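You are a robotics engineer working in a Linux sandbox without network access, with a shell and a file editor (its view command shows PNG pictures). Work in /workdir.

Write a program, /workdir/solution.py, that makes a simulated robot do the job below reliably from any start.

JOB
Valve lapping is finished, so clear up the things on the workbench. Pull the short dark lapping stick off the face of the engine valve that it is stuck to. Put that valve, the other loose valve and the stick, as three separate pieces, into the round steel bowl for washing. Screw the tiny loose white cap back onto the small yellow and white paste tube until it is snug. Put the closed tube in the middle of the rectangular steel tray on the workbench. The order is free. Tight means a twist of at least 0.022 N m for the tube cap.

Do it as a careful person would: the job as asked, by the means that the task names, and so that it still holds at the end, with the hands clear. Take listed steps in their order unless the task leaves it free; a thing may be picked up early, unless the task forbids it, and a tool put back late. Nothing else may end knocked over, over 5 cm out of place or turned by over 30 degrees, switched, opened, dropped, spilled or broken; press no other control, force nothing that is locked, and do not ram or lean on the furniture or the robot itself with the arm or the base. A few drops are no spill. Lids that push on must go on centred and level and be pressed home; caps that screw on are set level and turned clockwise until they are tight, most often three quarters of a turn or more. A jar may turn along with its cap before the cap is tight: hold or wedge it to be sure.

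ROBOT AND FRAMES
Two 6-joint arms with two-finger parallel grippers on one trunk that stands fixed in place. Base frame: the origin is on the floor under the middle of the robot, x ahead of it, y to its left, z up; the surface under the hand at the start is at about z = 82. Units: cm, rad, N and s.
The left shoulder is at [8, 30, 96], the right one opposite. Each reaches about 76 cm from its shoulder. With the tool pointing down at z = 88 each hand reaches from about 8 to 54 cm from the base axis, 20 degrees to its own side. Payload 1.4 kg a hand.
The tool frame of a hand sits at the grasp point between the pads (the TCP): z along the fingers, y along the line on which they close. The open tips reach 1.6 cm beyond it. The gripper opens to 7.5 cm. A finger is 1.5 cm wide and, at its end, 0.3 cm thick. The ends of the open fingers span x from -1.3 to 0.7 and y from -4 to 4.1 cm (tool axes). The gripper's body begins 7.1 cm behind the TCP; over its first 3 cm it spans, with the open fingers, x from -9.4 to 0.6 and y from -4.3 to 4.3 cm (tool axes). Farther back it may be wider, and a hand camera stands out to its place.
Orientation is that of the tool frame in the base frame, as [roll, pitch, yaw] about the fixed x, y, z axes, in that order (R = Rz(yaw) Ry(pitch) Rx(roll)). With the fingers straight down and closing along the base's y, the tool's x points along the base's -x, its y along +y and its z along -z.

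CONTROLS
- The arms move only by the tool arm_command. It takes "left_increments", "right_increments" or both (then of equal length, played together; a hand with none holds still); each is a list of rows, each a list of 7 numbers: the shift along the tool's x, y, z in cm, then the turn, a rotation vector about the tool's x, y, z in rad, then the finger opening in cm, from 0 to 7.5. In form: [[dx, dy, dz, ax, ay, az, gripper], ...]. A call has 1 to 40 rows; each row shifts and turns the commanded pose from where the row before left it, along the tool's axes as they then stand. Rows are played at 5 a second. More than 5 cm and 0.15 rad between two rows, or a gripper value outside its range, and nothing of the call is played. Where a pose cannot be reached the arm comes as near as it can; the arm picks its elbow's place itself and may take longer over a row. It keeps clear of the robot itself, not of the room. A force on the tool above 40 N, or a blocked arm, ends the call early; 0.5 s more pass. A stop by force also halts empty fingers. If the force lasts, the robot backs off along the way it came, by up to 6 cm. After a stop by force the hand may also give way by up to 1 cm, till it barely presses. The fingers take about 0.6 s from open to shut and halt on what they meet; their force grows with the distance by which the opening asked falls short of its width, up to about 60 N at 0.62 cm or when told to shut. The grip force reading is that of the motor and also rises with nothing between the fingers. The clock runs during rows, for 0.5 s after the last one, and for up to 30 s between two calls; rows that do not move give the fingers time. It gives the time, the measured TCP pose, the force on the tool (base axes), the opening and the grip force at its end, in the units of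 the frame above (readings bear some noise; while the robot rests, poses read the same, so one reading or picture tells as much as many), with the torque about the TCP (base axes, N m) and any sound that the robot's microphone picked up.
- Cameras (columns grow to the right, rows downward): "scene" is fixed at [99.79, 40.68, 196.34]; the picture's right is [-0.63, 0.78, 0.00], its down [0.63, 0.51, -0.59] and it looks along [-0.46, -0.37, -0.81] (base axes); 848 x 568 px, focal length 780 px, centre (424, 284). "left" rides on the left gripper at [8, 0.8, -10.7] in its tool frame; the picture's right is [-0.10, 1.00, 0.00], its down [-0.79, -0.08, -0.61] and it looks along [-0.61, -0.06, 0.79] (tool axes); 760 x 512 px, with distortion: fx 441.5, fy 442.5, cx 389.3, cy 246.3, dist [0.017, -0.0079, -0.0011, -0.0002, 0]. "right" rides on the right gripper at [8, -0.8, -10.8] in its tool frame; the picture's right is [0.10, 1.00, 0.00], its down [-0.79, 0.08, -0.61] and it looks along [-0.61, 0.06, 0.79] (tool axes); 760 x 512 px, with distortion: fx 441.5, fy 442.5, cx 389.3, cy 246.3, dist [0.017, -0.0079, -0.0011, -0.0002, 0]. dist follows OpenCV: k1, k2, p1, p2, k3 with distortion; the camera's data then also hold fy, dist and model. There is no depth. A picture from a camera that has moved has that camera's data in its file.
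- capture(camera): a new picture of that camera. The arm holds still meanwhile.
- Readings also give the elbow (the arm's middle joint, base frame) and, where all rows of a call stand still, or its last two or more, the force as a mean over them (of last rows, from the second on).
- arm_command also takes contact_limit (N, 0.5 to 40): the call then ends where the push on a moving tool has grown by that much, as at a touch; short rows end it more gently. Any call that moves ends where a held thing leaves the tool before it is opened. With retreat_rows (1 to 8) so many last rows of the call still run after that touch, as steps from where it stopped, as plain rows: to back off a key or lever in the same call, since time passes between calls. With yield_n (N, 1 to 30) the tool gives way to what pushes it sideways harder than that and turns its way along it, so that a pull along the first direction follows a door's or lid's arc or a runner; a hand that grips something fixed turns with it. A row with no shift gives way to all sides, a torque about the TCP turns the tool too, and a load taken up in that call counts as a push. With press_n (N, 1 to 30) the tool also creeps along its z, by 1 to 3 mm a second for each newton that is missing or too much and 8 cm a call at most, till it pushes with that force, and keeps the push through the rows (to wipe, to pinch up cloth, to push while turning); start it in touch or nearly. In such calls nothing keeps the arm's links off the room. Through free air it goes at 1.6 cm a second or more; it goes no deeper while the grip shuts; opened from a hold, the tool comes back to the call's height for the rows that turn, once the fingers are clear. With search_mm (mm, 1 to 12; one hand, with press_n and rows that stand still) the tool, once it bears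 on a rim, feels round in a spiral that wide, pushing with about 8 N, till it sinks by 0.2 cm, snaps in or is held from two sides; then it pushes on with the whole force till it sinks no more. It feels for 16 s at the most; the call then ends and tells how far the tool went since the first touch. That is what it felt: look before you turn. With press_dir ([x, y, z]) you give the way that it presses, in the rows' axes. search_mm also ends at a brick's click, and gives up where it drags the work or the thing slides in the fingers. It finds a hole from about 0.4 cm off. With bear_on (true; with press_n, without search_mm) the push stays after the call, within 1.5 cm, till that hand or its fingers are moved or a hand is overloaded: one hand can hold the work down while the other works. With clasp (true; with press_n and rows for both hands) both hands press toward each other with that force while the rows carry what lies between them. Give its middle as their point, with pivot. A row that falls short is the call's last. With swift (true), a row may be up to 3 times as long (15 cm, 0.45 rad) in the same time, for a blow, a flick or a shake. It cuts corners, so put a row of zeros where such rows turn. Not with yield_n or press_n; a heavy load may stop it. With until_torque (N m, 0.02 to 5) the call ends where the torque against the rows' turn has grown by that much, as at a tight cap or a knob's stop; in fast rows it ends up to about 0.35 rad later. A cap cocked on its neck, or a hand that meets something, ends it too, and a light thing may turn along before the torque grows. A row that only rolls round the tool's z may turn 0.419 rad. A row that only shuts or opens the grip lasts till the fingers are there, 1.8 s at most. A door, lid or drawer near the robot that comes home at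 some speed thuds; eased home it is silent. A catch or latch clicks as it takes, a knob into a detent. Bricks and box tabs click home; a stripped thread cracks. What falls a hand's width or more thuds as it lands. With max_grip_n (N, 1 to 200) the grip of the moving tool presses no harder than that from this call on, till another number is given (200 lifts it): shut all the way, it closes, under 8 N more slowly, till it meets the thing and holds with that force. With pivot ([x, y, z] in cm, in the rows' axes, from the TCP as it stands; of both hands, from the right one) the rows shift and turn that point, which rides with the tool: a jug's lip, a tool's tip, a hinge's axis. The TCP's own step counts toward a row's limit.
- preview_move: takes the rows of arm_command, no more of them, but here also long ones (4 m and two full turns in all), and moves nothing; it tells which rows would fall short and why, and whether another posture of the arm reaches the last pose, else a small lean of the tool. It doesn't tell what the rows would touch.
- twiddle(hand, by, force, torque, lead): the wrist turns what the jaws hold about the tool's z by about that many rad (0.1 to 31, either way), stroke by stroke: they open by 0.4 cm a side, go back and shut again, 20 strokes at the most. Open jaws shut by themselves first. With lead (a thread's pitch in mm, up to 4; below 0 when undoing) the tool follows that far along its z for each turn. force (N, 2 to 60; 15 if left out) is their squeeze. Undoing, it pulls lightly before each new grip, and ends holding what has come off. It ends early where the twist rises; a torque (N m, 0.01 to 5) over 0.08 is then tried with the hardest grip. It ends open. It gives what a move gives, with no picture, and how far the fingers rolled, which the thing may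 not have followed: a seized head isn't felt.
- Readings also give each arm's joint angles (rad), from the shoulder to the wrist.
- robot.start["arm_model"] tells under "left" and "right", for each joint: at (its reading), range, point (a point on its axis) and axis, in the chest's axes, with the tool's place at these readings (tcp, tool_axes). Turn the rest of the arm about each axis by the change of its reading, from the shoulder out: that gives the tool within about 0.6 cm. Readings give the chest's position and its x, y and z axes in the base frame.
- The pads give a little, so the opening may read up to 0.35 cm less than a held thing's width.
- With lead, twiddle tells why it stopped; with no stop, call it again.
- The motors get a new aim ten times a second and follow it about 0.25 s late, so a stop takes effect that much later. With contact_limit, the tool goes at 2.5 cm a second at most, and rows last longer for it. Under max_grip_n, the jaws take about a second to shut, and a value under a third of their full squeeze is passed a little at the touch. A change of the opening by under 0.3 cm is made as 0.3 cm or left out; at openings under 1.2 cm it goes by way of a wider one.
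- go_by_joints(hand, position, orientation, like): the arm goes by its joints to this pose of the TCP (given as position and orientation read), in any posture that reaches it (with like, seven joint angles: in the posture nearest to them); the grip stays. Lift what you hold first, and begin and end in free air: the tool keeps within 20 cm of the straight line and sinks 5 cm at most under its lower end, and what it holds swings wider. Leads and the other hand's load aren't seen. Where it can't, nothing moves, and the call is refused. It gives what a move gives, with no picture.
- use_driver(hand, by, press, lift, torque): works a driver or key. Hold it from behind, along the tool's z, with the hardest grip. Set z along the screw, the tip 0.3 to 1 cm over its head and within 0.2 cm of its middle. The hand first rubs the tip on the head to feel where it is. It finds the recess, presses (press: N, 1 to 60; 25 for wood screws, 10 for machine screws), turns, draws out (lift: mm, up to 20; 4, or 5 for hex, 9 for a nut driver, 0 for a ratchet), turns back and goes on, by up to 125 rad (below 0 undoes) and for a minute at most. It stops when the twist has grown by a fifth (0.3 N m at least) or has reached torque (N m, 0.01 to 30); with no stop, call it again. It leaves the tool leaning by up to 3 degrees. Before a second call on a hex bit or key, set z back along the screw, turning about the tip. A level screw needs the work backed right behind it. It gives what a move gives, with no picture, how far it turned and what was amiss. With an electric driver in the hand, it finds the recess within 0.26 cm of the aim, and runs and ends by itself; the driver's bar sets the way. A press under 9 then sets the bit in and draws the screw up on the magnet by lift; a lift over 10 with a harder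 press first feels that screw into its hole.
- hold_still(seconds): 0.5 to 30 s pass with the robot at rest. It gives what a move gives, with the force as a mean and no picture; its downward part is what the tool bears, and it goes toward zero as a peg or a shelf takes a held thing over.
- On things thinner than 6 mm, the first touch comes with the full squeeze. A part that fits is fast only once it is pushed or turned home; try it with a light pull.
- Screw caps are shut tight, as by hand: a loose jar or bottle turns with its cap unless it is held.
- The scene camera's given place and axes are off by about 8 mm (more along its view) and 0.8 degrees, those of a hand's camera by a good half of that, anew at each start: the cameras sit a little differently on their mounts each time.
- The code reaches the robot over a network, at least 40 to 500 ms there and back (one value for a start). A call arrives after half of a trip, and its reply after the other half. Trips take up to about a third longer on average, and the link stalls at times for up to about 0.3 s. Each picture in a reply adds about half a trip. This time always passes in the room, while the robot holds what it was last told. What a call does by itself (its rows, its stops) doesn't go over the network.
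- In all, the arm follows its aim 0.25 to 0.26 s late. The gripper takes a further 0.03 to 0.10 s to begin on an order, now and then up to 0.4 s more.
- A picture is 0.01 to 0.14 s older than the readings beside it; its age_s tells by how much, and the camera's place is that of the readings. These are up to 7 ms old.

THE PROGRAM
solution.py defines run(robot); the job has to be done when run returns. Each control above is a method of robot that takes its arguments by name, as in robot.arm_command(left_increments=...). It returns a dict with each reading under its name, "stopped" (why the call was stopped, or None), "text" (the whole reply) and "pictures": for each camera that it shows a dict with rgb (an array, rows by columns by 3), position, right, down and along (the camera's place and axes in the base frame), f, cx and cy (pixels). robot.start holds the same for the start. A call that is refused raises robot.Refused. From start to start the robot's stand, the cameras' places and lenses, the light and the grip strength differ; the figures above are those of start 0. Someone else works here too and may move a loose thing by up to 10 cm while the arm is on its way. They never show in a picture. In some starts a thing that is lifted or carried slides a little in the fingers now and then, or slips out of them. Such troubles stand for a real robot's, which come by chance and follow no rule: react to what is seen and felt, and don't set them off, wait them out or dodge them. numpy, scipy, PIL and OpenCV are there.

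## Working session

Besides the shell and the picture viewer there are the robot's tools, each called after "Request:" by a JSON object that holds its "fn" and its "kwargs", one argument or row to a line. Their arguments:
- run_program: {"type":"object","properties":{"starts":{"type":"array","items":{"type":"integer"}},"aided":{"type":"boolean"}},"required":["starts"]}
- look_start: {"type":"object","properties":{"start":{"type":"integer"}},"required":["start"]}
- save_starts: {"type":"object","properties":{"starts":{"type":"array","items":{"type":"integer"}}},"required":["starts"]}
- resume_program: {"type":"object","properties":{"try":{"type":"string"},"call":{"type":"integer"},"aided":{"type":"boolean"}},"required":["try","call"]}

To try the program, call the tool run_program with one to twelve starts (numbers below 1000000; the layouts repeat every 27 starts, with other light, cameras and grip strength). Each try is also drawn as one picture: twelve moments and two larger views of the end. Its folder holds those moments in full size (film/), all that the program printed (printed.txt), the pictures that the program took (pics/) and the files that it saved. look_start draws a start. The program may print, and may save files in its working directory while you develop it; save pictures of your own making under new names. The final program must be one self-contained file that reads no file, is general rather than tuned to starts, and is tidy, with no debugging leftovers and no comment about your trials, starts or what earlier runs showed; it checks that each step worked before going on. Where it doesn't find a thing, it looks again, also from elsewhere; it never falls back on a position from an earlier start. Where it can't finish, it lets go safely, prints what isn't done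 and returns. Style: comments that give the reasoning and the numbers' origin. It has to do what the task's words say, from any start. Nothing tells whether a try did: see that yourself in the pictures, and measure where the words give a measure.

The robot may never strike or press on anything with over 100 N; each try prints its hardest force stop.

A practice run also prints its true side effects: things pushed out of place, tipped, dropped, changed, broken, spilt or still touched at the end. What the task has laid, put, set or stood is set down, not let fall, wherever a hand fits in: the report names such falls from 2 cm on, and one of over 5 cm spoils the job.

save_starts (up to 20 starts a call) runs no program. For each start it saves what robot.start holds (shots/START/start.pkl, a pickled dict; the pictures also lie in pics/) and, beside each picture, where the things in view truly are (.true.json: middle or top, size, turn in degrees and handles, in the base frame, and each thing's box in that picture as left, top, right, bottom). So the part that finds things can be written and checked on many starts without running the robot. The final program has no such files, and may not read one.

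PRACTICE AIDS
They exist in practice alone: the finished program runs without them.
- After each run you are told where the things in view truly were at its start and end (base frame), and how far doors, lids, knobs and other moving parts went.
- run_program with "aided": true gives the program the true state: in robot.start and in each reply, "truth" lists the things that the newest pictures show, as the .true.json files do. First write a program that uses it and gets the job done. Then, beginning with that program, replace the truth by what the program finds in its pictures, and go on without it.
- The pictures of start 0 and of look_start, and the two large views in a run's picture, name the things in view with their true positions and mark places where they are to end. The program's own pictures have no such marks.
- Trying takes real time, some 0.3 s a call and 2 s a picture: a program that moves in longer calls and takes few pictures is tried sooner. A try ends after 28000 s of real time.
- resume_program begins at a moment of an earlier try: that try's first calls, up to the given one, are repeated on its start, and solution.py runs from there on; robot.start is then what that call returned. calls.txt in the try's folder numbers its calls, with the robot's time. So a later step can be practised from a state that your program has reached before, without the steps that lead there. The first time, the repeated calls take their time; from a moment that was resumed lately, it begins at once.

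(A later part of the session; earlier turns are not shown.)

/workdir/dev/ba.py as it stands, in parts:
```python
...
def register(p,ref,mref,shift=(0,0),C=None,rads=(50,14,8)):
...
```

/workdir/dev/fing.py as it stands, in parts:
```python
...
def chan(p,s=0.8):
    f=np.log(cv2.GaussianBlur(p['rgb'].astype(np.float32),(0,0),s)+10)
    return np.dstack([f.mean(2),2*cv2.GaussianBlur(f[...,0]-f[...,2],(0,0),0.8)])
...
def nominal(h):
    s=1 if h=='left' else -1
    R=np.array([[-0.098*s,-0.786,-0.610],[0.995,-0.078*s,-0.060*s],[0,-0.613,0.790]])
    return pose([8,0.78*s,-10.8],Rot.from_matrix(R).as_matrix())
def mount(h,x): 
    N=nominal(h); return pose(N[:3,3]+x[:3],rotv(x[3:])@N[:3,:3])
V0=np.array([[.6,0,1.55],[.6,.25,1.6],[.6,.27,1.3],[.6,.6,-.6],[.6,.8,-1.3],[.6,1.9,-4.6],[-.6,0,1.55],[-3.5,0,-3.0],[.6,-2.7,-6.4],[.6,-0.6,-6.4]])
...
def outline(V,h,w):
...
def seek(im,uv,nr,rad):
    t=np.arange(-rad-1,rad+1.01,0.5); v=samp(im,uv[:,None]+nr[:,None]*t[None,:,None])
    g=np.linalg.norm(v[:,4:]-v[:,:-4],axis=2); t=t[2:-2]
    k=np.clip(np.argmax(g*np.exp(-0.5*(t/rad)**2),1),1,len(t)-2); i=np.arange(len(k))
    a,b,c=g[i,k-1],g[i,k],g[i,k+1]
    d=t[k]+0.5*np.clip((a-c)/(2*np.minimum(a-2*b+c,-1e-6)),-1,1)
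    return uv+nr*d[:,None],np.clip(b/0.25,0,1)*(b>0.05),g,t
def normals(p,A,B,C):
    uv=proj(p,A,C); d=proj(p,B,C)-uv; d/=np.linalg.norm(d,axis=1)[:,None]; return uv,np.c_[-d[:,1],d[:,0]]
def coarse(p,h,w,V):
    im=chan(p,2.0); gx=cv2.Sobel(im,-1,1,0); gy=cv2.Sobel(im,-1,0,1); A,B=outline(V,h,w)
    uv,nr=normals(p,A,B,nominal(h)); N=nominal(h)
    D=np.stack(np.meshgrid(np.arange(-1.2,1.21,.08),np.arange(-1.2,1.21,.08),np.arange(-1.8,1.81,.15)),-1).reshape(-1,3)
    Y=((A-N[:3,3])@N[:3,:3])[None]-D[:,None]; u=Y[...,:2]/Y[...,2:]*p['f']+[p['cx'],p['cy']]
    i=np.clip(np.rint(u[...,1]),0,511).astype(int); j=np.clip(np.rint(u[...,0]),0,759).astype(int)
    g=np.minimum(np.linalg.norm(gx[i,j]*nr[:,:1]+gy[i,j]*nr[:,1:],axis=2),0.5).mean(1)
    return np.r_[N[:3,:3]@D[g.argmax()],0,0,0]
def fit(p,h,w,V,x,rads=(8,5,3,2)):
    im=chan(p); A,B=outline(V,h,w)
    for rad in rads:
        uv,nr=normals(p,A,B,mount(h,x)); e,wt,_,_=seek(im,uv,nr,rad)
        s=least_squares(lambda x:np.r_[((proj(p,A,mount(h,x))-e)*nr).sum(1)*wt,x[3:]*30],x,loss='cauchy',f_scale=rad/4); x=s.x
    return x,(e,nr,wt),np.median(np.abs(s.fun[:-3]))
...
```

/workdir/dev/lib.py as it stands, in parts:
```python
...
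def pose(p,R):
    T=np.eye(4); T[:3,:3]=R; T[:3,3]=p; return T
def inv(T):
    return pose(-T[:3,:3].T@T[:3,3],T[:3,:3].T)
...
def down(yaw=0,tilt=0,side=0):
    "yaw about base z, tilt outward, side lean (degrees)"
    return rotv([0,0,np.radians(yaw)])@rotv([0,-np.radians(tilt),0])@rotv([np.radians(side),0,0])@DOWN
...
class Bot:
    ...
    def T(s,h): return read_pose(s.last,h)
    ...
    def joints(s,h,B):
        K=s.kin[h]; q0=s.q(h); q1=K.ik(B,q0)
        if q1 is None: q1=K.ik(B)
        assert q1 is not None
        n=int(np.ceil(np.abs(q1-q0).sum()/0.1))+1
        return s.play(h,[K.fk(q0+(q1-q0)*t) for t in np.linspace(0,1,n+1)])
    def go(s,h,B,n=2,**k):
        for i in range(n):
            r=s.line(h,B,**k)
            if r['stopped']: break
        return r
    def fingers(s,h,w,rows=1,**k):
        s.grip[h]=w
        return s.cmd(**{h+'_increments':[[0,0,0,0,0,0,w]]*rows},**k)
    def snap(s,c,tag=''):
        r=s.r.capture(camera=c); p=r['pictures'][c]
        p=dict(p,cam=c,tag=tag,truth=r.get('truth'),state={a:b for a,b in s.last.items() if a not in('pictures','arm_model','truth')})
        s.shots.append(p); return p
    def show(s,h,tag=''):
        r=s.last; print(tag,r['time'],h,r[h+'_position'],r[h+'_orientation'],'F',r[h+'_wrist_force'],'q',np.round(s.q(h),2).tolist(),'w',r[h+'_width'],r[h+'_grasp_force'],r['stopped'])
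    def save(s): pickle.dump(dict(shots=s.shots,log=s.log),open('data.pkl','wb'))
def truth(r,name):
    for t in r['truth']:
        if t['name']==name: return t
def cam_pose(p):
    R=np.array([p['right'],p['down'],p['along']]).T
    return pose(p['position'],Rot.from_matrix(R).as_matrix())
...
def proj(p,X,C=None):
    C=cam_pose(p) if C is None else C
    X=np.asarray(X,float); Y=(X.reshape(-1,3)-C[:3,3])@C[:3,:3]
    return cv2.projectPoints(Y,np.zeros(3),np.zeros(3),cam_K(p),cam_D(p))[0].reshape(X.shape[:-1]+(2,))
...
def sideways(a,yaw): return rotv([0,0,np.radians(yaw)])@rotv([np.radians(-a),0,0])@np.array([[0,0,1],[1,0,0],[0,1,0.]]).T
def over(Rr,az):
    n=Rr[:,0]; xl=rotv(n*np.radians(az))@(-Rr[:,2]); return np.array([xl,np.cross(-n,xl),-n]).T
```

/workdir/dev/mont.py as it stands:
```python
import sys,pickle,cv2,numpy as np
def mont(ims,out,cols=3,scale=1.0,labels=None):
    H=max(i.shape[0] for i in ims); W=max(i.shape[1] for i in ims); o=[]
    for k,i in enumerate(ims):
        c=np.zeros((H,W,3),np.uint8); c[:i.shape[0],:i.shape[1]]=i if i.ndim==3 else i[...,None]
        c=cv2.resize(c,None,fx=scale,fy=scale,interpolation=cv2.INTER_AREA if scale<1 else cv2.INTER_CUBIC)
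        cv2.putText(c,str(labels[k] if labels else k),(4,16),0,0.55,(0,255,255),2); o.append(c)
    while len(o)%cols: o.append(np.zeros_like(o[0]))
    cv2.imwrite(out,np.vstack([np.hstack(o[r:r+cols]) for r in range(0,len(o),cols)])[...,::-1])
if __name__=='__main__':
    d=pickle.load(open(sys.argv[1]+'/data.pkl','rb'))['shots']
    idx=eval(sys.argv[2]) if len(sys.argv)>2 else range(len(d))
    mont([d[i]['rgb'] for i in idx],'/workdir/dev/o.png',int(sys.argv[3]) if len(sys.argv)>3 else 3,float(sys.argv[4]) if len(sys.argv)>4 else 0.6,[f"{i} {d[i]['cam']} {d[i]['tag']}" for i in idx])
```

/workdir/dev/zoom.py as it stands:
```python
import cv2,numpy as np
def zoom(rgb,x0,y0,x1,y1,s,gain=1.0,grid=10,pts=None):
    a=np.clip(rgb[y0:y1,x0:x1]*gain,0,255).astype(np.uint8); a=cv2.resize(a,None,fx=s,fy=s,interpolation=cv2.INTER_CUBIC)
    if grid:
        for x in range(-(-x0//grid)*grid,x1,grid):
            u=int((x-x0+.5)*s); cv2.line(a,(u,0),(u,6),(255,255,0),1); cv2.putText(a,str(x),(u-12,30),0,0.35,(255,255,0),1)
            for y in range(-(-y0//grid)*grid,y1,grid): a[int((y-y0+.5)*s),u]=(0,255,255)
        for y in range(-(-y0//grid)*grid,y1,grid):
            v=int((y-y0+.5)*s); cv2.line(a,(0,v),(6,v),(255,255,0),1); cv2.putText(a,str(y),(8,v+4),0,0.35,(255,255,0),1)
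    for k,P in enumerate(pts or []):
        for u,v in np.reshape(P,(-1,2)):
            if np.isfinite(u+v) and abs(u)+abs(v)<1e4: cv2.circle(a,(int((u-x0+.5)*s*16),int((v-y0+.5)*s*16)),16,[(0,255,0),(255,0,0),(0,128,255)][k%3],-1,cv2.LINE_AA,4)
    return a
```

View /workdir/dev/o.png

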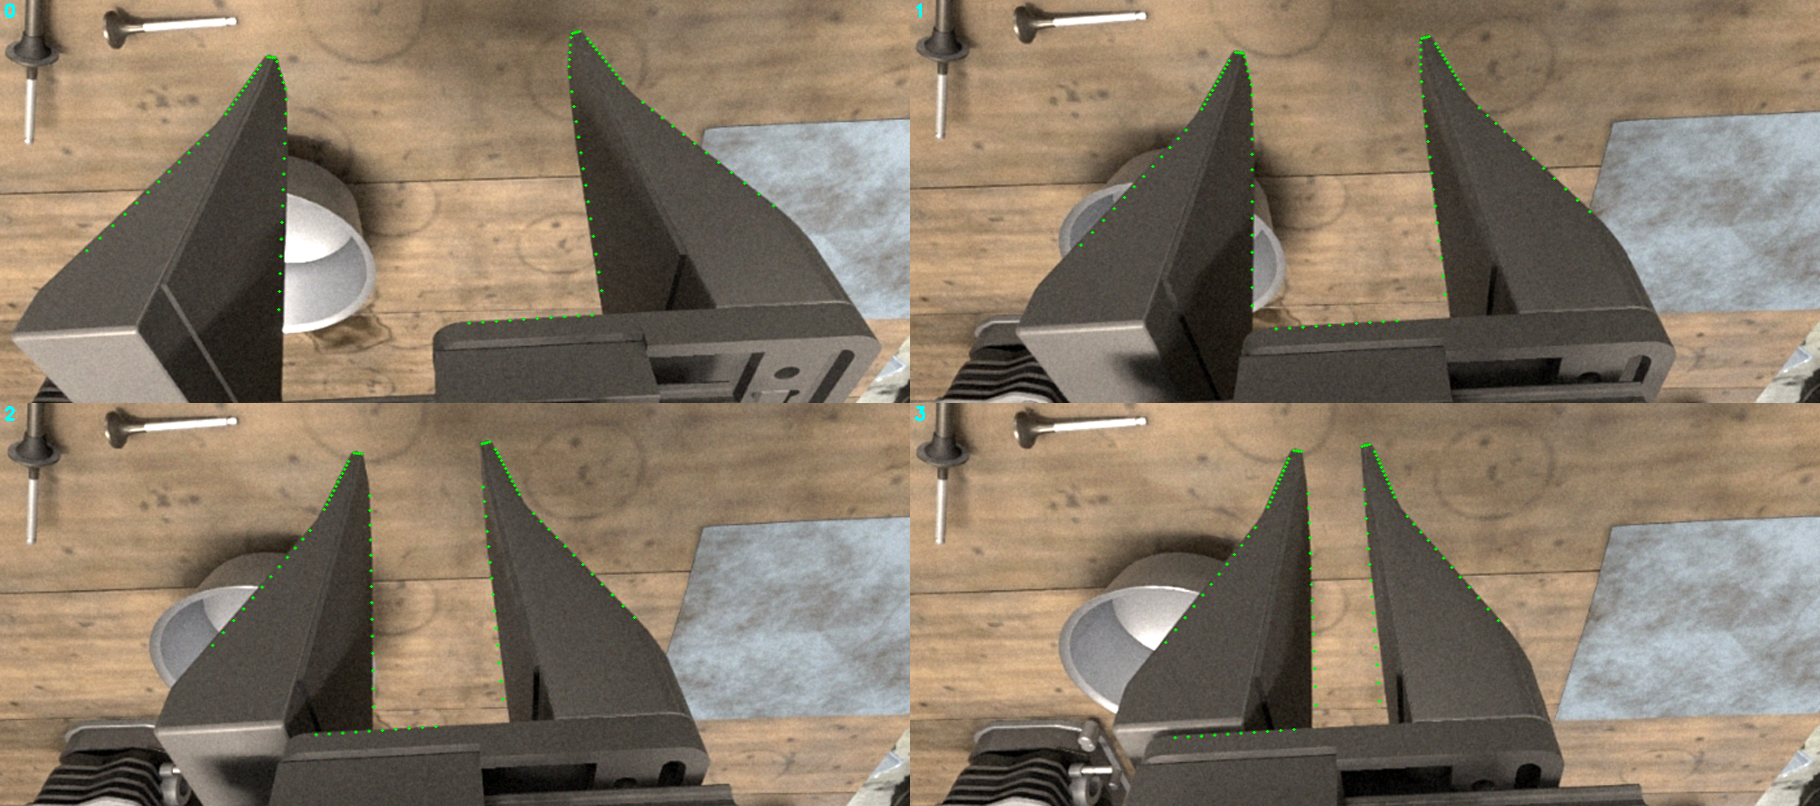

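```bash
cd /workdir; cat > dev/fing2.py <<'EOF'
import sys; sys.path.insert(0,'/workdir/dev')
from fing import *
from scipy.sparse import lil_matrix
np.set_printoptions(precision=3,suppress=True,linewidth=200)
V,x5=pickle.load(open('dev/V0.pkl','rb')); V[7]=[-3.3,0.2,-2.9]
obs=[];X=[]
for i in range(40):
    s=pickle.load(open(f'shots/{i}/start.pkl','rb'))
    for h in('left','right'):
        p=s['pictures'][h]; w=s[h+'_width']; x=coarse(p,h,w,V); x,_,e=fit(p,h,w,V,x); X.append(x); obs.append((p,h,w,len(X)-1))
d=pickle.load(open('runs/005_start5/data.pkl','rb'))['shots']
for p in d:
    h=p['cam']; w=p['state'][h+'_width']
    if w>1: obs+= [(p,h,w,10+(h=='right'))]*2
X=np.array(X); Vi=V.copy()
for it in range(4):
    E=[]
    for p,h,w,k in obs:
        A,B=outline(V,h,w); uv,nr=normals(p,A,B,mount(h,X[k])); e,wt,_,_=seek(chan(p),uv,nr,[6,4,3,2][it]); E.append((e,nr,wt))
    def f(z):
        V=z[:30].reshape(-1,3); X=z[30:].reshape(-1,6)
        return np.concatenate([((proj(p,outline(V,h,w)[0],mount(h,X[k]))-e)*nr).sum(1)*wt for (p,h,w,k),(e,nr,wt) in zip(obs,E)]+[(V-Vi).ravel()*3,(X*[.5,.5,.5,15,15,15]).ravel()])
    n=[len(e[0]) for e in E]; S=lil_matrix((sum(n)+30+X.size,30+X.size),dtype=int); o=0
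    for m,ob in zip(n,obs): S[o:o+m,:30]=1; S[o:o+m,30+6*ob[3]:36+6*ob[3]]=1; o+=m
    for j in range(30+X.size): S[o+j,j]=1
    s=least_squares(f,np.r_[V.ravel(),X.ravel()],jac_sparsity=S,loss='cauchy',f_scale=0.7,max_nfev=12,x_scale='jac')
    V=s.x[:30].reshape(-1,3); X=s.x[30:].reshape(-1,6); print(it,np.median(np.abs(s.fun[:sum(n)])))
print(V); print('mean L',X[::2].mean(0),'R',X[1::2].mean(0)); print('std',X.std(0)); print(X[[0,1,10,11]])
o=np.cumsum([0]+n); print(np.array([np.percentile(np.abs(s.fun[a:b]),75) for a,b in zip(o,o[1:])]).round(1))
pickle.dump((V,X),open('dev/V1.pkl','wb'))
EOF
time python3 dev/fing2.py
```

```text
0 0.23252997743008222
1 0.22881852839512046
2 0.2164070392920662
3 0.2022354658916875
[[ 0.587 -0.039  1.552]
 [ 0.613  0.213  1.656]
 [ 0.594  0.321  1.359]
 [ 0.587  0.695 -0.757]
 [ 0.597  0.827 -1.272]
 [ 0.602  2.168 -4.533]
 [-0.673 -0.025  1.516]
 [-3.629  0.073 -2.087]
 [ 0.606 -3.1   -6.243]
 [ 0.588 -1.137 -6.23 ]]
mean L [-0.035 -0.095  0.037 -0.     0.006 -0.004] R [ 0.012 -0.259  0.021 -0.008  0.004 -0.013]
std [0.444 0.403 0.431 0.009 0.006 0.018]
[[ 1.013  0.113 -0.4   -0.002  0.003 -0.005]
 [-0.039  0.142  0.365  0.     0.005  0.005]
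 [ 0.033  0.082 -0.157 -0.001  0.004 -0.007]
 [ 0.341 -0.075  0.208 -0.001  0.009 -0.009]]
[0.3 0.4 0.3 0.6 0.4 1.3 0.3 0.5 0.3 0.4 0.3 0.4 0.3 0.4 0.3 1.  0.4 0.4 0.4 1.1 0.3 0.3 0.4 0.3 0.4 0.6 0.3 1.5 0.4 0.6 0.3 0.5 0.3 0.4 0.3 0.4 0.4 0.5 0.3 1.  0.4 0.5 0.3 1.2 0.4 0.3 0.3 0.4 0.3
 0.4 0.3 0.4 0.3 0.3 0.3 0.3 0.3 0.8 0.3 0.4 0.4 0.4 0.3 0.5 0.2 0.4 0.3 0.4 0.3 0.6 0.4 1.1 0.4 1.  0.3 0.4 0.3 0.6 0.3 0.6 0.3 0.3 0.4 0.4 0.6 0.6 0.4 0.4 0.8 0.8 0.4 0.4 0.4 0.4 0.7 0.7 0.7 0.7
 1.  1. ]
real	0m59.607s
user	1m2.327s
sys	0m1.882s
```

```bash
cd /workdir; cat > dev/t6.py <<'EOF'
import sys; sys.path.insert(0,'/workdir/dev')
from fing import *
from zoom import zoom; from mont import mont
np.set_printoptions(precision=3,suppress=True,linewidth=200)
V,X=pickle.load(open('dev/V1.pkl','rb')); ims=[]
print(X[1::2].std(0),X[::2].std(0))
for k in(5,27,15,43):
    s=pickle.load(open(f'shots/{k//2}/start.pkl','rb')); p=s['pictures']['right']; print(X[k])
    ims.append(zoom(p['rgb'],40,160,720,480,1.3,1.8,0,[proj(p,outline(V,'right',7.5)[0],mount('right',X[k]))]))
mont(ims,'dev/o.png',2)
EOF
python3 dev/t6.py
```

```text
[0.449 0.5   0.435 0.011 0.008 0.024] [0.437 0.249 0.428 0.005 0.005 0.005]
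[ 0.415 -0.642  0.405 -0.001  0.024 -0.021]
[ 0.345 -0.809 -1.073 -0.018 -0.003 -0.041]
[ 0.008 -0.598 -0.05  -0.027 -0.012 -0.046]
[ 0.629  0.152 -0.04   0.007  0.011  0.004]
```

View /workdir/dev/o.png

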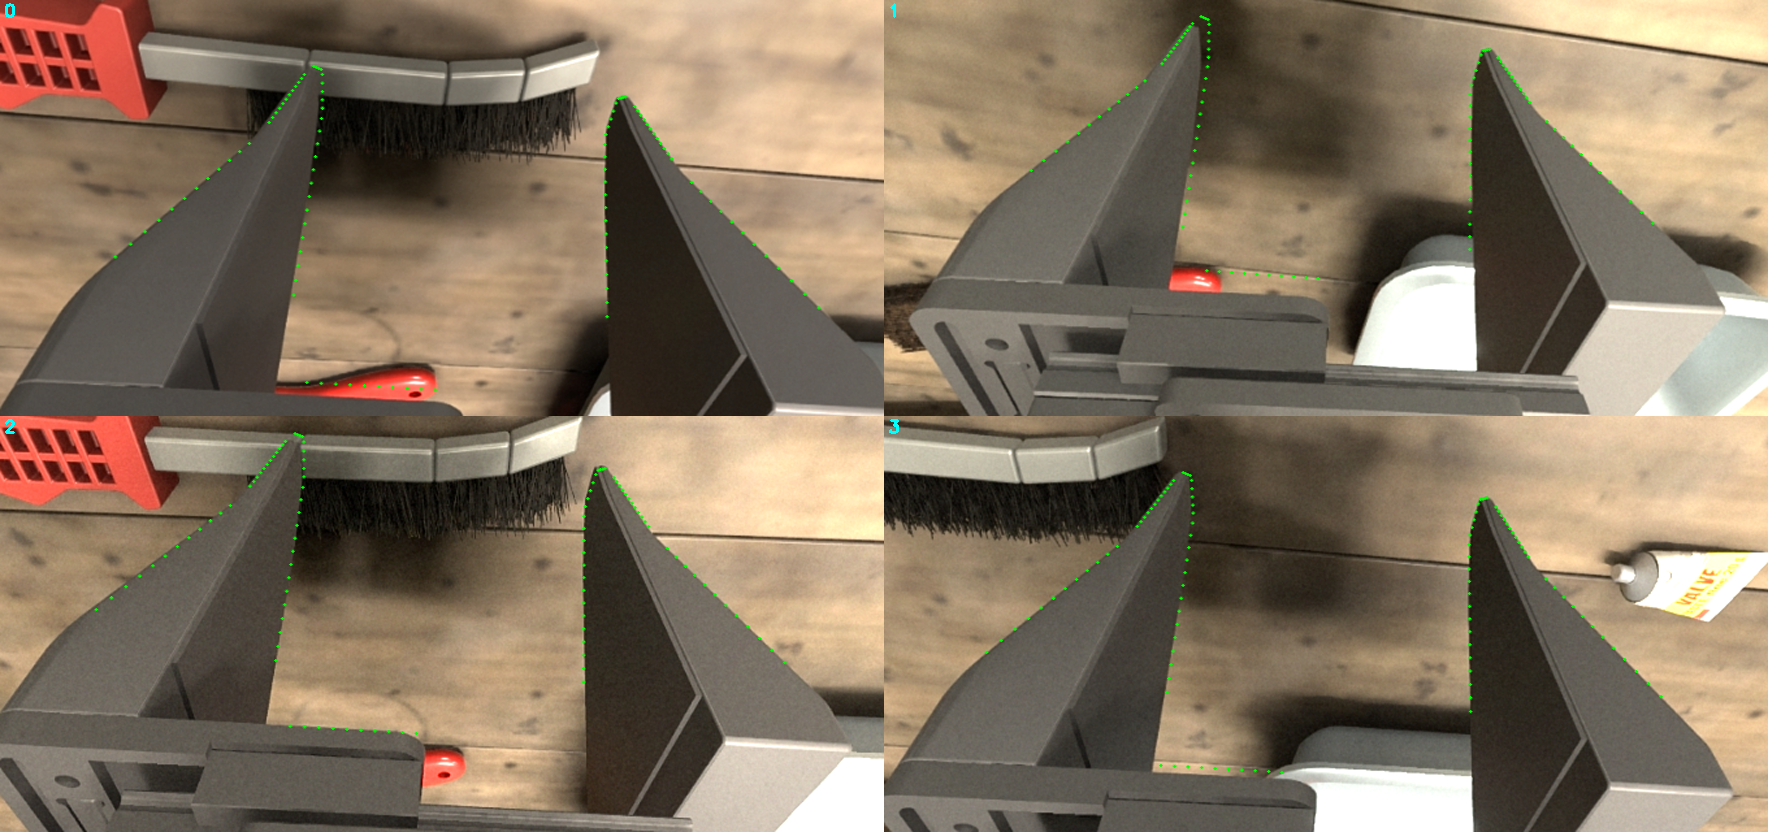

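```bash
cd /workdir
cat > dev/aid.py <<'EOF'
import sys; sys.path.insert(0,'/workdir/dev')
from lib import *
import ba, fing
np.set_printoptions(precision=2,suppress=True,linewidth=200)
ref,mref=pickle.load(open('/workdir/dev/map.pkl','rb')); V,XM=pickle.load(open('/workdir/dev/V1.pkl','rb'))
class ABot(Bot):
    def __init__(s,robot,st):
        super().__init__(robot); s.st=st
        s.sh=np.array(truth(robot.start,'small steel tray')['centre'][:2])-[56,-22]
        s.M={h:fing.mount(h,XM[2*st+(h=='right')]) for h in('left','right')}
        s.err={h:np.eye(4) for h in('left','right')}   # true = read @ err
    def look(s,h,tag=''):
        p=s.snap(h,tag); T=cam_pose(p)@inv(fing.nominal(h)); q=dict(p)
        C,n,e=ba.register(q,ref,mref,s.sh,T@s.err[h]@s.M[h])
        if C is not None and n>15 and e<0.04: s.err[h]=inv(T)@C@inv(s.M[h])
        else: print('no reg',n,e)
        p['C']=T@s.err[h]@s.M[h]; p['T']=T@s.err[h]; s.tr=p['truth']; return p
    def true(s,h): return s.T(h)@s.err[h]
    def gt(s,h,T,n=2,**k): return s.go(h,T@inv(s.err[h]),n,**k)
    def thing(s,n): return truth(s.last,n)
EOF
cat > solution.py <<'EOF'
import sys; sys.path.insert(0,'/workdir/dev')
from aid import *
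def run(robot):
    b=ABot(robot,5)
    try:
        b.snap('scene')
        h='right'; b.grip[h]=5
        for z in(91,87):
            t=b.thing('valve paste tube'); c=np.array(t['centre']); R=down(t['yaw']); g=c+R[:,0]*1.0
            b.gt(h,pose([*g[:2],z],R)); b.look(h)
        t=b.thing('valve paste tube'); c=np.array(t['centre']); R=down(t['yaw']); g=c+R[:,0]*1.0; print(t)
        b.gt(h,pose([*g[:2],85],R)); b.look(h)
        b.gt(h,pose([*g[:2],83.85],R),3); b.look(h); print(b.true(h)); b.show(h)
        b.fingers(h,0,6,max_grip_n=15); b.show(h); b.look(h,'grip'); print(b.thing('valve paste tube'))
        b.gt(h,pose([*g[:2],92],R),1); b.look(h,'lift'); b.show(h); print(b.thing('valve paste tube'))
        b.gt(h,pose([36,-16,94],R),1)
        h='left'; b.grip[h]=3.5
        for z in(91,87,85):
            c=np.array(b.thing('tube cap')['centre']); R=down(-35)
            b.gt(h,pose([*c[:2],z],R)); b.look(h)
        b.gt(h,pose([*c[:2],83.85],R),3); b.look(h); print(b.true(h)); b.show(h)
        b.fingers(h,0,6,max_grip_n=10); b.show(h); b.look(h,'grip'); print(b.thing('tube cap'))
        b.gt(h,pose([*c[:2],92],R),1); b.look(h,'lift'); b.show(h); print(b.thing('tube cap'))
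        b.gt(h,pose([34,14,100],R),1)
        Rr=sideways(20,30); P=np.array([34,2,94.]); n=Rr[:,0]
        b.joints('right',pose(P,Rr)); b.gt('right',pose(P,Rr)); b.look('right'); b.gt('right',pose(P,Rr)); b.look('right')
        P=P+Rr[:,2]*0.9
        for d,az in [(8,-150),(6,-150),(6,-120),(6,-90),(6,-60),(5,-50)]:
            b.gt('left',pose(P+n*d,over(Rr,az))); b.show('left'); b.look('left',f'{d} {az}'); b.look('right',f'{d} {az}')
            print(b.thing('tube cap'),b.thing('valve paste tube'))
    finally: b.save()
EOF
```

```text
(no output)
```

Request:
{"fn": "run_program", "kwargs": {
  "starts": [5],
  "aided": true
}}

```text
start 5: the program ran to its end; ended at 83 s after 69 calls; force stops 0; side effects: crate paste tube is still touched; picture: runs/007_start5/film.png
truly, at the start (base frame, cm): intake valve middle [46.9, 5.4, 83.5], turned -90.0 degrees; steel wash bowl middle [58.0, 18.0, 85.0], turned -90.0 degrees; exhaust valve middle [42.9, 15.2, 82.6], turned 148.0 degrees; lapping stick middle [40.9, 8.2, 82.9], turned -90.0 degrees; valve paste tube middle [40.0, -16.1, 82.9], turned 90.0 degrees; small steel tray middle [56.0, -22.0, 84.0], turned -90.0 degrees; wire brush middle [37.4, -48.6, 82.8], turned -90.0 degrees; paint brush middle [60.0, -48.0, 82.7], turned -70.0 degrees; tube cap middle [40.0, 0.0, 82.4], turned -90.0 degrees; cotton rag middle [62.8, 57.6, 82.1], its own corners [[52.0, 68.3, 82.2], [52.1, 46.7, 82.2], [73.9, 46.8, 82.1], [73.5, 68.8, 82.2]], 98% lying open
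truly, at the end (base frame, cm): intake valve middle [46.9, 5.4, 83.5], turned -90.0 degrees; steel wash bowl middle [58.0, 18.0, 85.0], turned -90.0 degrees; exhaust valve middle [42.9, 15.2, 82.6], turned 148.0 degrees; lapping stick middle [40.9, 8.2, 82.9], turned -90.0 degrees; valve paste tube middle [34.2, 2.6, 92.9], turned -61.0 degrees; small steel tray middle [56.0, -22.0, 84.0], turned -90.0 degrees; tube cap middle [40.0, 0.0, 82.4], turned -90.0 degrees; left workbench drawer middle [44.7, 26.7, 67.0], slid to 0.0 (shut 0.0, open 32.0); cylinder head middle [78.4, -0.5, 86.5], turned 180.0 degrees
truly, parts that move: right workbench drawer slides from 0 (shut) to 320 (open) mm: 0 at the start, 0 to 0 on the way, 0 at the end; left workbench drawer slides from 0 (shut) to 320 (open) mm: 0 at the start, 0 to 0 on the way, 0 at the end
5.5 None
{'name': 'tube cap', 'centre': [40.0, 0.0, 82.4], 'size': [1.5, 1.4, 0.9], 'yaw': -90.0, 'tilt': 0, 'foot_top_z': [82.0, 82.9]}
 62.0 left [32.37, 4.82, 101.3] [-2.976, 0.312, 2.607] F [-1.9, 2.9, -3.4] q [0.69, 0.22, 1.46, 1.13, 1.46, 0.15] w 0.0 35.7 None
{'name': 'tube cap', 'centre': [40.0, 0.0, 82.4], 'size': [1.5, 1.4, 0.9], 'yaw': -90.0, 'tilt': 0, 'foot_top_z': [82.0, 82.9]} {'name': 'valve paste tube', 'centre': [34.1, 2.6, 92.9], 'size': [1.9, 3.9, 6.2], 'yaw': -61.0, 'tilt': 18, 'foot_top_z': [89.5, 96.4]}
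 65.2 left [33.13, 3.8, 99.11] [-2.962, 0.314, 2.613] F [-2.4, 2.7, -0.2] q [0.7, 0.26, 1.5, 1.05, 1.44, 0.16] w 0.0 35.4 None
{'name': 'tube cap', 'centre': [40.0, 0.0, 82.4], 'size': [1.5, 1.4, 0.9], 'yaw': -90.0, 'tilt': 0, 'foot_top_z': [82.0, 82.9]} {'name': 'valve paste tube', 'centre': [34.1, 2.6, 92.9], 'size': [1.9, 3.9, 6.2], 'yaw': -61.0, 'tilt': 18, 'foot_top_z': [89.5, 96.4]}
 69.4 left [33.42, 4.26, 99.17] [-2.84, 0.183, 3.138] F [-0.2, -0.9, -2.4] q [0.62, 0.23, 1.55, 1.04, 1.43, 0.61] w 0.0 36.1 None
{'name': 'tube cap', 'centre': [40.0, 0.0, 82.4], 'size': [1.5, 1.4, 0.9], 'yaw': -90.0, 'tilt': 0, 'foot_top_z': [82.0, 82.9]} {'name': 'valve paste tube', 'centre': [34.1, 2.6, 92.9], 'size': [1.9, 3.9, 6.2], 'yaw': -61.0, 'tilt': 18, 'foot_top_z': [89.5, 96.4]}
 73.7 left [33.17, 4.59, 99.5] [-2.777, 0.014, -2.642] F [-1.3, 0.4, 0.2] q [0.58, 0.14, 1.67, 1.0, 1.41, 1.1] w 0.0 35.5 None
{'name': 'tube cap', 'centre': [40.0, 0.0, 82.4], 'size': [1.5, 1.4, 0.9], 'yaw': -90.0, 'tilt': 0, 'foot_top_z': [82.0, 82.9]} {'name': 'valve paste tube', 'centre': [34.1, 2.6, 92.9], 'size': [1.9, 3.9, 6.2], 'yaw': -61.0, 'tilt': 18, 'foot_top_z': [89.5, 96.4]}
 78.1 left [33.41, 4.57, 99.14] [-2.817, -0.162, -2.143] F [5.5, -4.4, 3.4] q [0.56, 0.08, 1.79, 0.95, 1.41, 1.61] w 0.0 36.1 None
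{'name': 'tube cap', 'centre': [40.0, 0.0, 82.4], 'size': [1.5, 1.4, 0.9], 'yaw': -90.0, 'tilt': 0, 'foot_top_z': [82.0, 82.9]} {'name': 'valve paste tube', 'centre': [34.1, 2.6, 92.9], 'size': [1.9, 3.9, 6.2], 'yaw': -61.0, 'tilt': 18, 'foot_top_z': [89.5, 96.3]}
 81.8 left [33.37, 4.02, 98.5] [-2.84, -0.223, -1.985] F [2.7, -1.9, 1.8] q [0.58, 0.05, 1.85, 0.9, 1.41, 1.79] w 0.0 35.7 None
{'name': 'tube cap', 'centre': [40.0, 0.0, 82.4], 'size': [1.5, 1.4, 0.9], 'yaw': -90.0, 'tilt': 0, 'foot_top_z': [82.0, 82.9]} {'name': 'valve paste tube', 'centre': [34.1, 2.6, 92.9], 'size': [1.9, 3.9, 6.2], 'yaw': -61.0, 'tilt': 18, 'foot_top_z': [89.5, 96.3]}
```

```bash
cd /workdir; head -22 runs/007_start5/printed.txt | cut -c1-200; python3 dev/mont.py runs/007_start5 "[4,5,6,10,11,12,15,18,23]" 3 0.75
```

```text
{'name': 'valve paste tube', 'centre': [40.0, -16.1, 82.9], 'size': [1.9, 3.9, 6.2], 'yaw': 90.0, 'tilt': 87, 'foot_top_z': [81.8, 84.0]}
[[ -0.    -1.    -0.    40.03]
 [ -1.     0.     0.   -17.01]
 [ -0.     0.    -1.    83.82]
 [  0.     0.     0.     1.  ]]
 14.0 right [40.55, -16.78, 83.54] [3.117, 0.007, -1.532] F [-0.6, 1.1, 2.7] q [0.47, 0.57, 1.68, 0.92, 1.56, -1.14] w 5.02 0.1 None
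 18.0 right [40.61, -16.79, 83.54] [3.121, 0.005, -1.531] F [0.4, 0.4, 2.2] q [0.47, 0.57, 1.68, 0.91, 1.56, -1.14] w 2.81 11.5 None
{'name': 'valve paste tube', 'centre': [40.4, -16.1, 82.9], 'size': [1.9, 3.9, 6.2], 'yaw': 92.0, 'tilt': 88, 'foot_top_z': [81.8, 84.0]}
 20.3 right [40.03, -16.97, 90.57] [3.086, -0.011, -1.527] F [-3.3, -2.4, -3.5] q [0.47, 0.5, 1.5, 1.2, 1.56, -1.14] w 2.81 11.0 None
{'name': 'valve paste tube', 'centre': [39.8, -16.3, 89.8], 'size': [1.9, 3.9, 6.2], 'yaw': 52.0, 'tilt': 86, 'foot_top_z': [88.6, 91.0]}
[[-0.87  0.5  -0.   39.64]
 [ 0.5   0.87 -0.    2.92]
 [-0.   -0.   -1.   91.21]
 [ 0.    0.    0.    1.  ]]
 34.8 left [40.03, 2.47, 91.15] [-3.137, 0.009, 2.585] F [-4.6, 4.8, -2.2] q [0.67, 0.91, 0.78, 1.44, 1.57, 0.11] w 3.5 0.0 None
 39.4 left [40.05, 2.46, 91.14] [-3.136, 0.01, 2.581] F [-3.6, 3.6, -0.3] q [0.67, 0.91, 0.78, 1.44, 1.57, 0.11] w 0.0 35.3 None
{'name': 'tube cap', 'centre': [40.0, 0.0, 82.4], 'size': [1.5, 1.4, 0.9], 'yaw': -90.0, 'tilt': 0, 'foot_top_z': [82.0, 82.9]}
 41.1 left [40.05, 2.46, 91.14] [-3.136, 0.01, 2.581] F [-2.9, 3.2, -0.2] q [0.67, 0.91, 0.78, 1.44, 1.57, 0.11] w 0.0 35.5 None
{'name': 'tube cap', 'centre': [40.0, 0.0, 82.4], 'size': [1.5, 1.4, 0.9], 'yaw': -90.0, 'tilt': 0, 'foot_top_z': [82.0, 82.9]}
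 62.0 left [32.37, 4.82, 101.3] [-2.976, 0.312, 2.607] F [-1.9, 2.9, -3.4] q [0.69, 0.22, 1.46, 1.13, 1.46, 0.15] w 0.0 35.7 None
{'name': 'tube cap', 'centre': [40.0, 0.0, 82.4], 'size': [1.5, 1.4, 0.9], 'yaw': -90.0, 'tilt': 0, 'foot_top_z': [82.0, 82.9]} {'name': 'valve paste tube', 'centre': [34.1, 2.6, 92.9], 'size': [1.9, 
 65.2 left [33.13, 3.8, 99.11] [-2.962, 0.314, 2.613] F [-2.4, 2.7, -0.2] q [0.7, 0.26, 1.5, 1.05, 1.44, 0.16] w 0.0 35.4 None
```

View /workdir/dev/o.png

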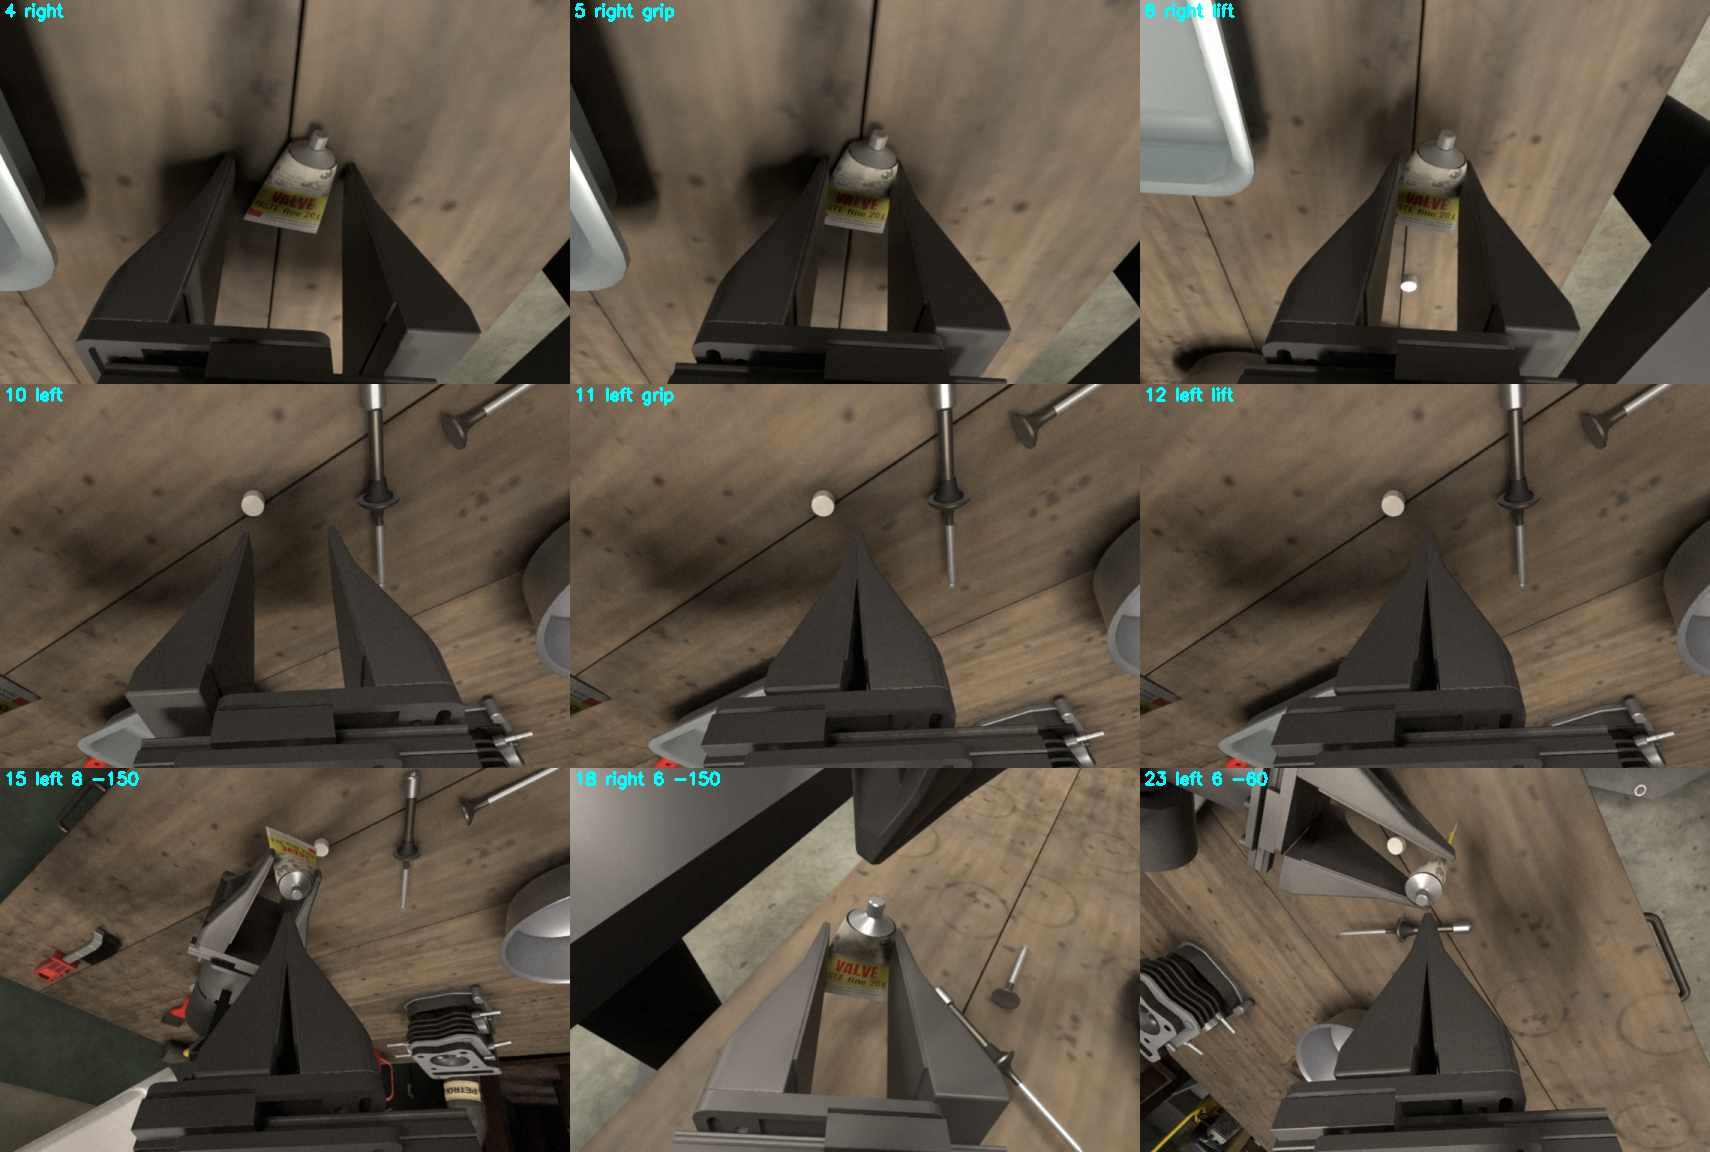

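```bash
cd /workdir; python3 -c "
import pickle
L=pickle.load(open('runs/007_start5/data.pkl','rb'))['log']
base=set(L[0])
for r in L:
    ex={k:v for k,v in r.items() if k not in base and 'mean' not in k and 'allow' not in k}
    if 22<r['time']<42 or ex: print(r['time'],r['left_position'],r['right_position'],ex)
" | cut -c1-400
```

```text
22.3 [39.76, 30.18, 88.43] [37.12, -15.56, 94.09] {}
25.6 [40.06, 2.52, 91.13] [37.04, -15.58, 94.06] {'left hand out of reach, approached as far as the arm can': 'row 13 (row 13: the arm would meet the other arm; short by 2.3 cm and 0.052 rad)'}
26.4 [40.04, 2.5, 91.14] [37.04, -15.58, 94.06] {'left hand out of reach, approached as far as the arm can': 'row 1 (row 1: the arm would meet the other arm; short by 1.2 cm and 0.035 rad)'}
28.0 [40.05, 2.49, 91.15] [37.03, -15.58, 94.06] {'left hand out of reach, approached as far as the arm can': 'row 1 (row 1: the arm would meet the other arm; short by 1.7 cm and 0.035 rad)'}
28.9 [40.05, 2.49, 91.15] [37.03, -15.58, 94.06] {'left hand out of reach, approached as far as the arm can': 'row 1 (row 1: the arm would meet the other arm; short by 1.8 cm and 0.035 rad)'}
30.6 [40.05, 2.48, 91.15] [37.02, -15.58, 94.06] {'left hand out of reach, approached as far as the arm can': 'row 1 (row 1: the arm would meet the other arm; short by 2.3 cm and 0.035 rad)'}
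31.4 [40.05, 2.48, 91.15] [37.02, -15.58, 94.06] {'left hand out of reach, approached as far as the arm can': 'row 1 (row 1: the arm would meet the other arm; short by 2.4 cm and 0.035 rad)'}
33.1 [40.05, 2.47, 91.14] [37.01, -15.59, 94.06] {'left hand out of reach, approached as far as the arm can': 'row 1 (row 1: the arm would meet the other arm; short by 1.9 cm and 0.017 rad)'}
33.9 [40.05, 2.47, 91.14] [37.01, -15.59, 94.06] {'left hand out of reach, approached as far as the arm can': 'row 1 (row 1: the arm would meet the other arm; short by 2.0 cm and 0.017 rad)'}
34.8 [40.03, 2.47, 91.15] [37.01, -15.59, 94.06] {'left hand out of reach, approached as far as the arm can': 'row 1 (row 1: the arm would meet the other arm; short by 2.0 cm and 0.017 rad)'}
39.4 [40.05, 2.46, 91.14] [36.99, -15.59, 94.06] {}
41.1 [40.05, 2.46, 91.14] [36.99, -15.59, 94.06] {'left hand out of reach, approached as far as the arm can': 'row 1 (row 1: the arm would meet the other arm; short by 1.5 cm and 0.035 rad)'}
```

```bash
cd /workdir
python3 -c "
import sys; sys.path.insert(0,'dev')
from zoom import *; from mont import mont; import pickle
d=pickle.load(open('runs/007_start5/data.pkl','rb'))['shots']
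e=pickle.load(open('runs/004_start0/data.pkl','rb'))['shots']
mont([zoom(d[18]['rgb'],330,160,450,280,5,1.3,20),zoom(d[17]['rgb'],330,70,450,190,5,1.5,20),zoom(d[23]['rgb'],330,90,450,210,5,1.5,20),zoom(d[4]['rgb'],350,160,470,280,5,1.5,20),zoom(e[16]['rgb'],320,40,480,170,3.75,1.2,20),zoom(e[6]['rgb'],340,190,420,270,7.5,1.5,20)],'dev/o.png',3)
"
```

```text
(no output)
```

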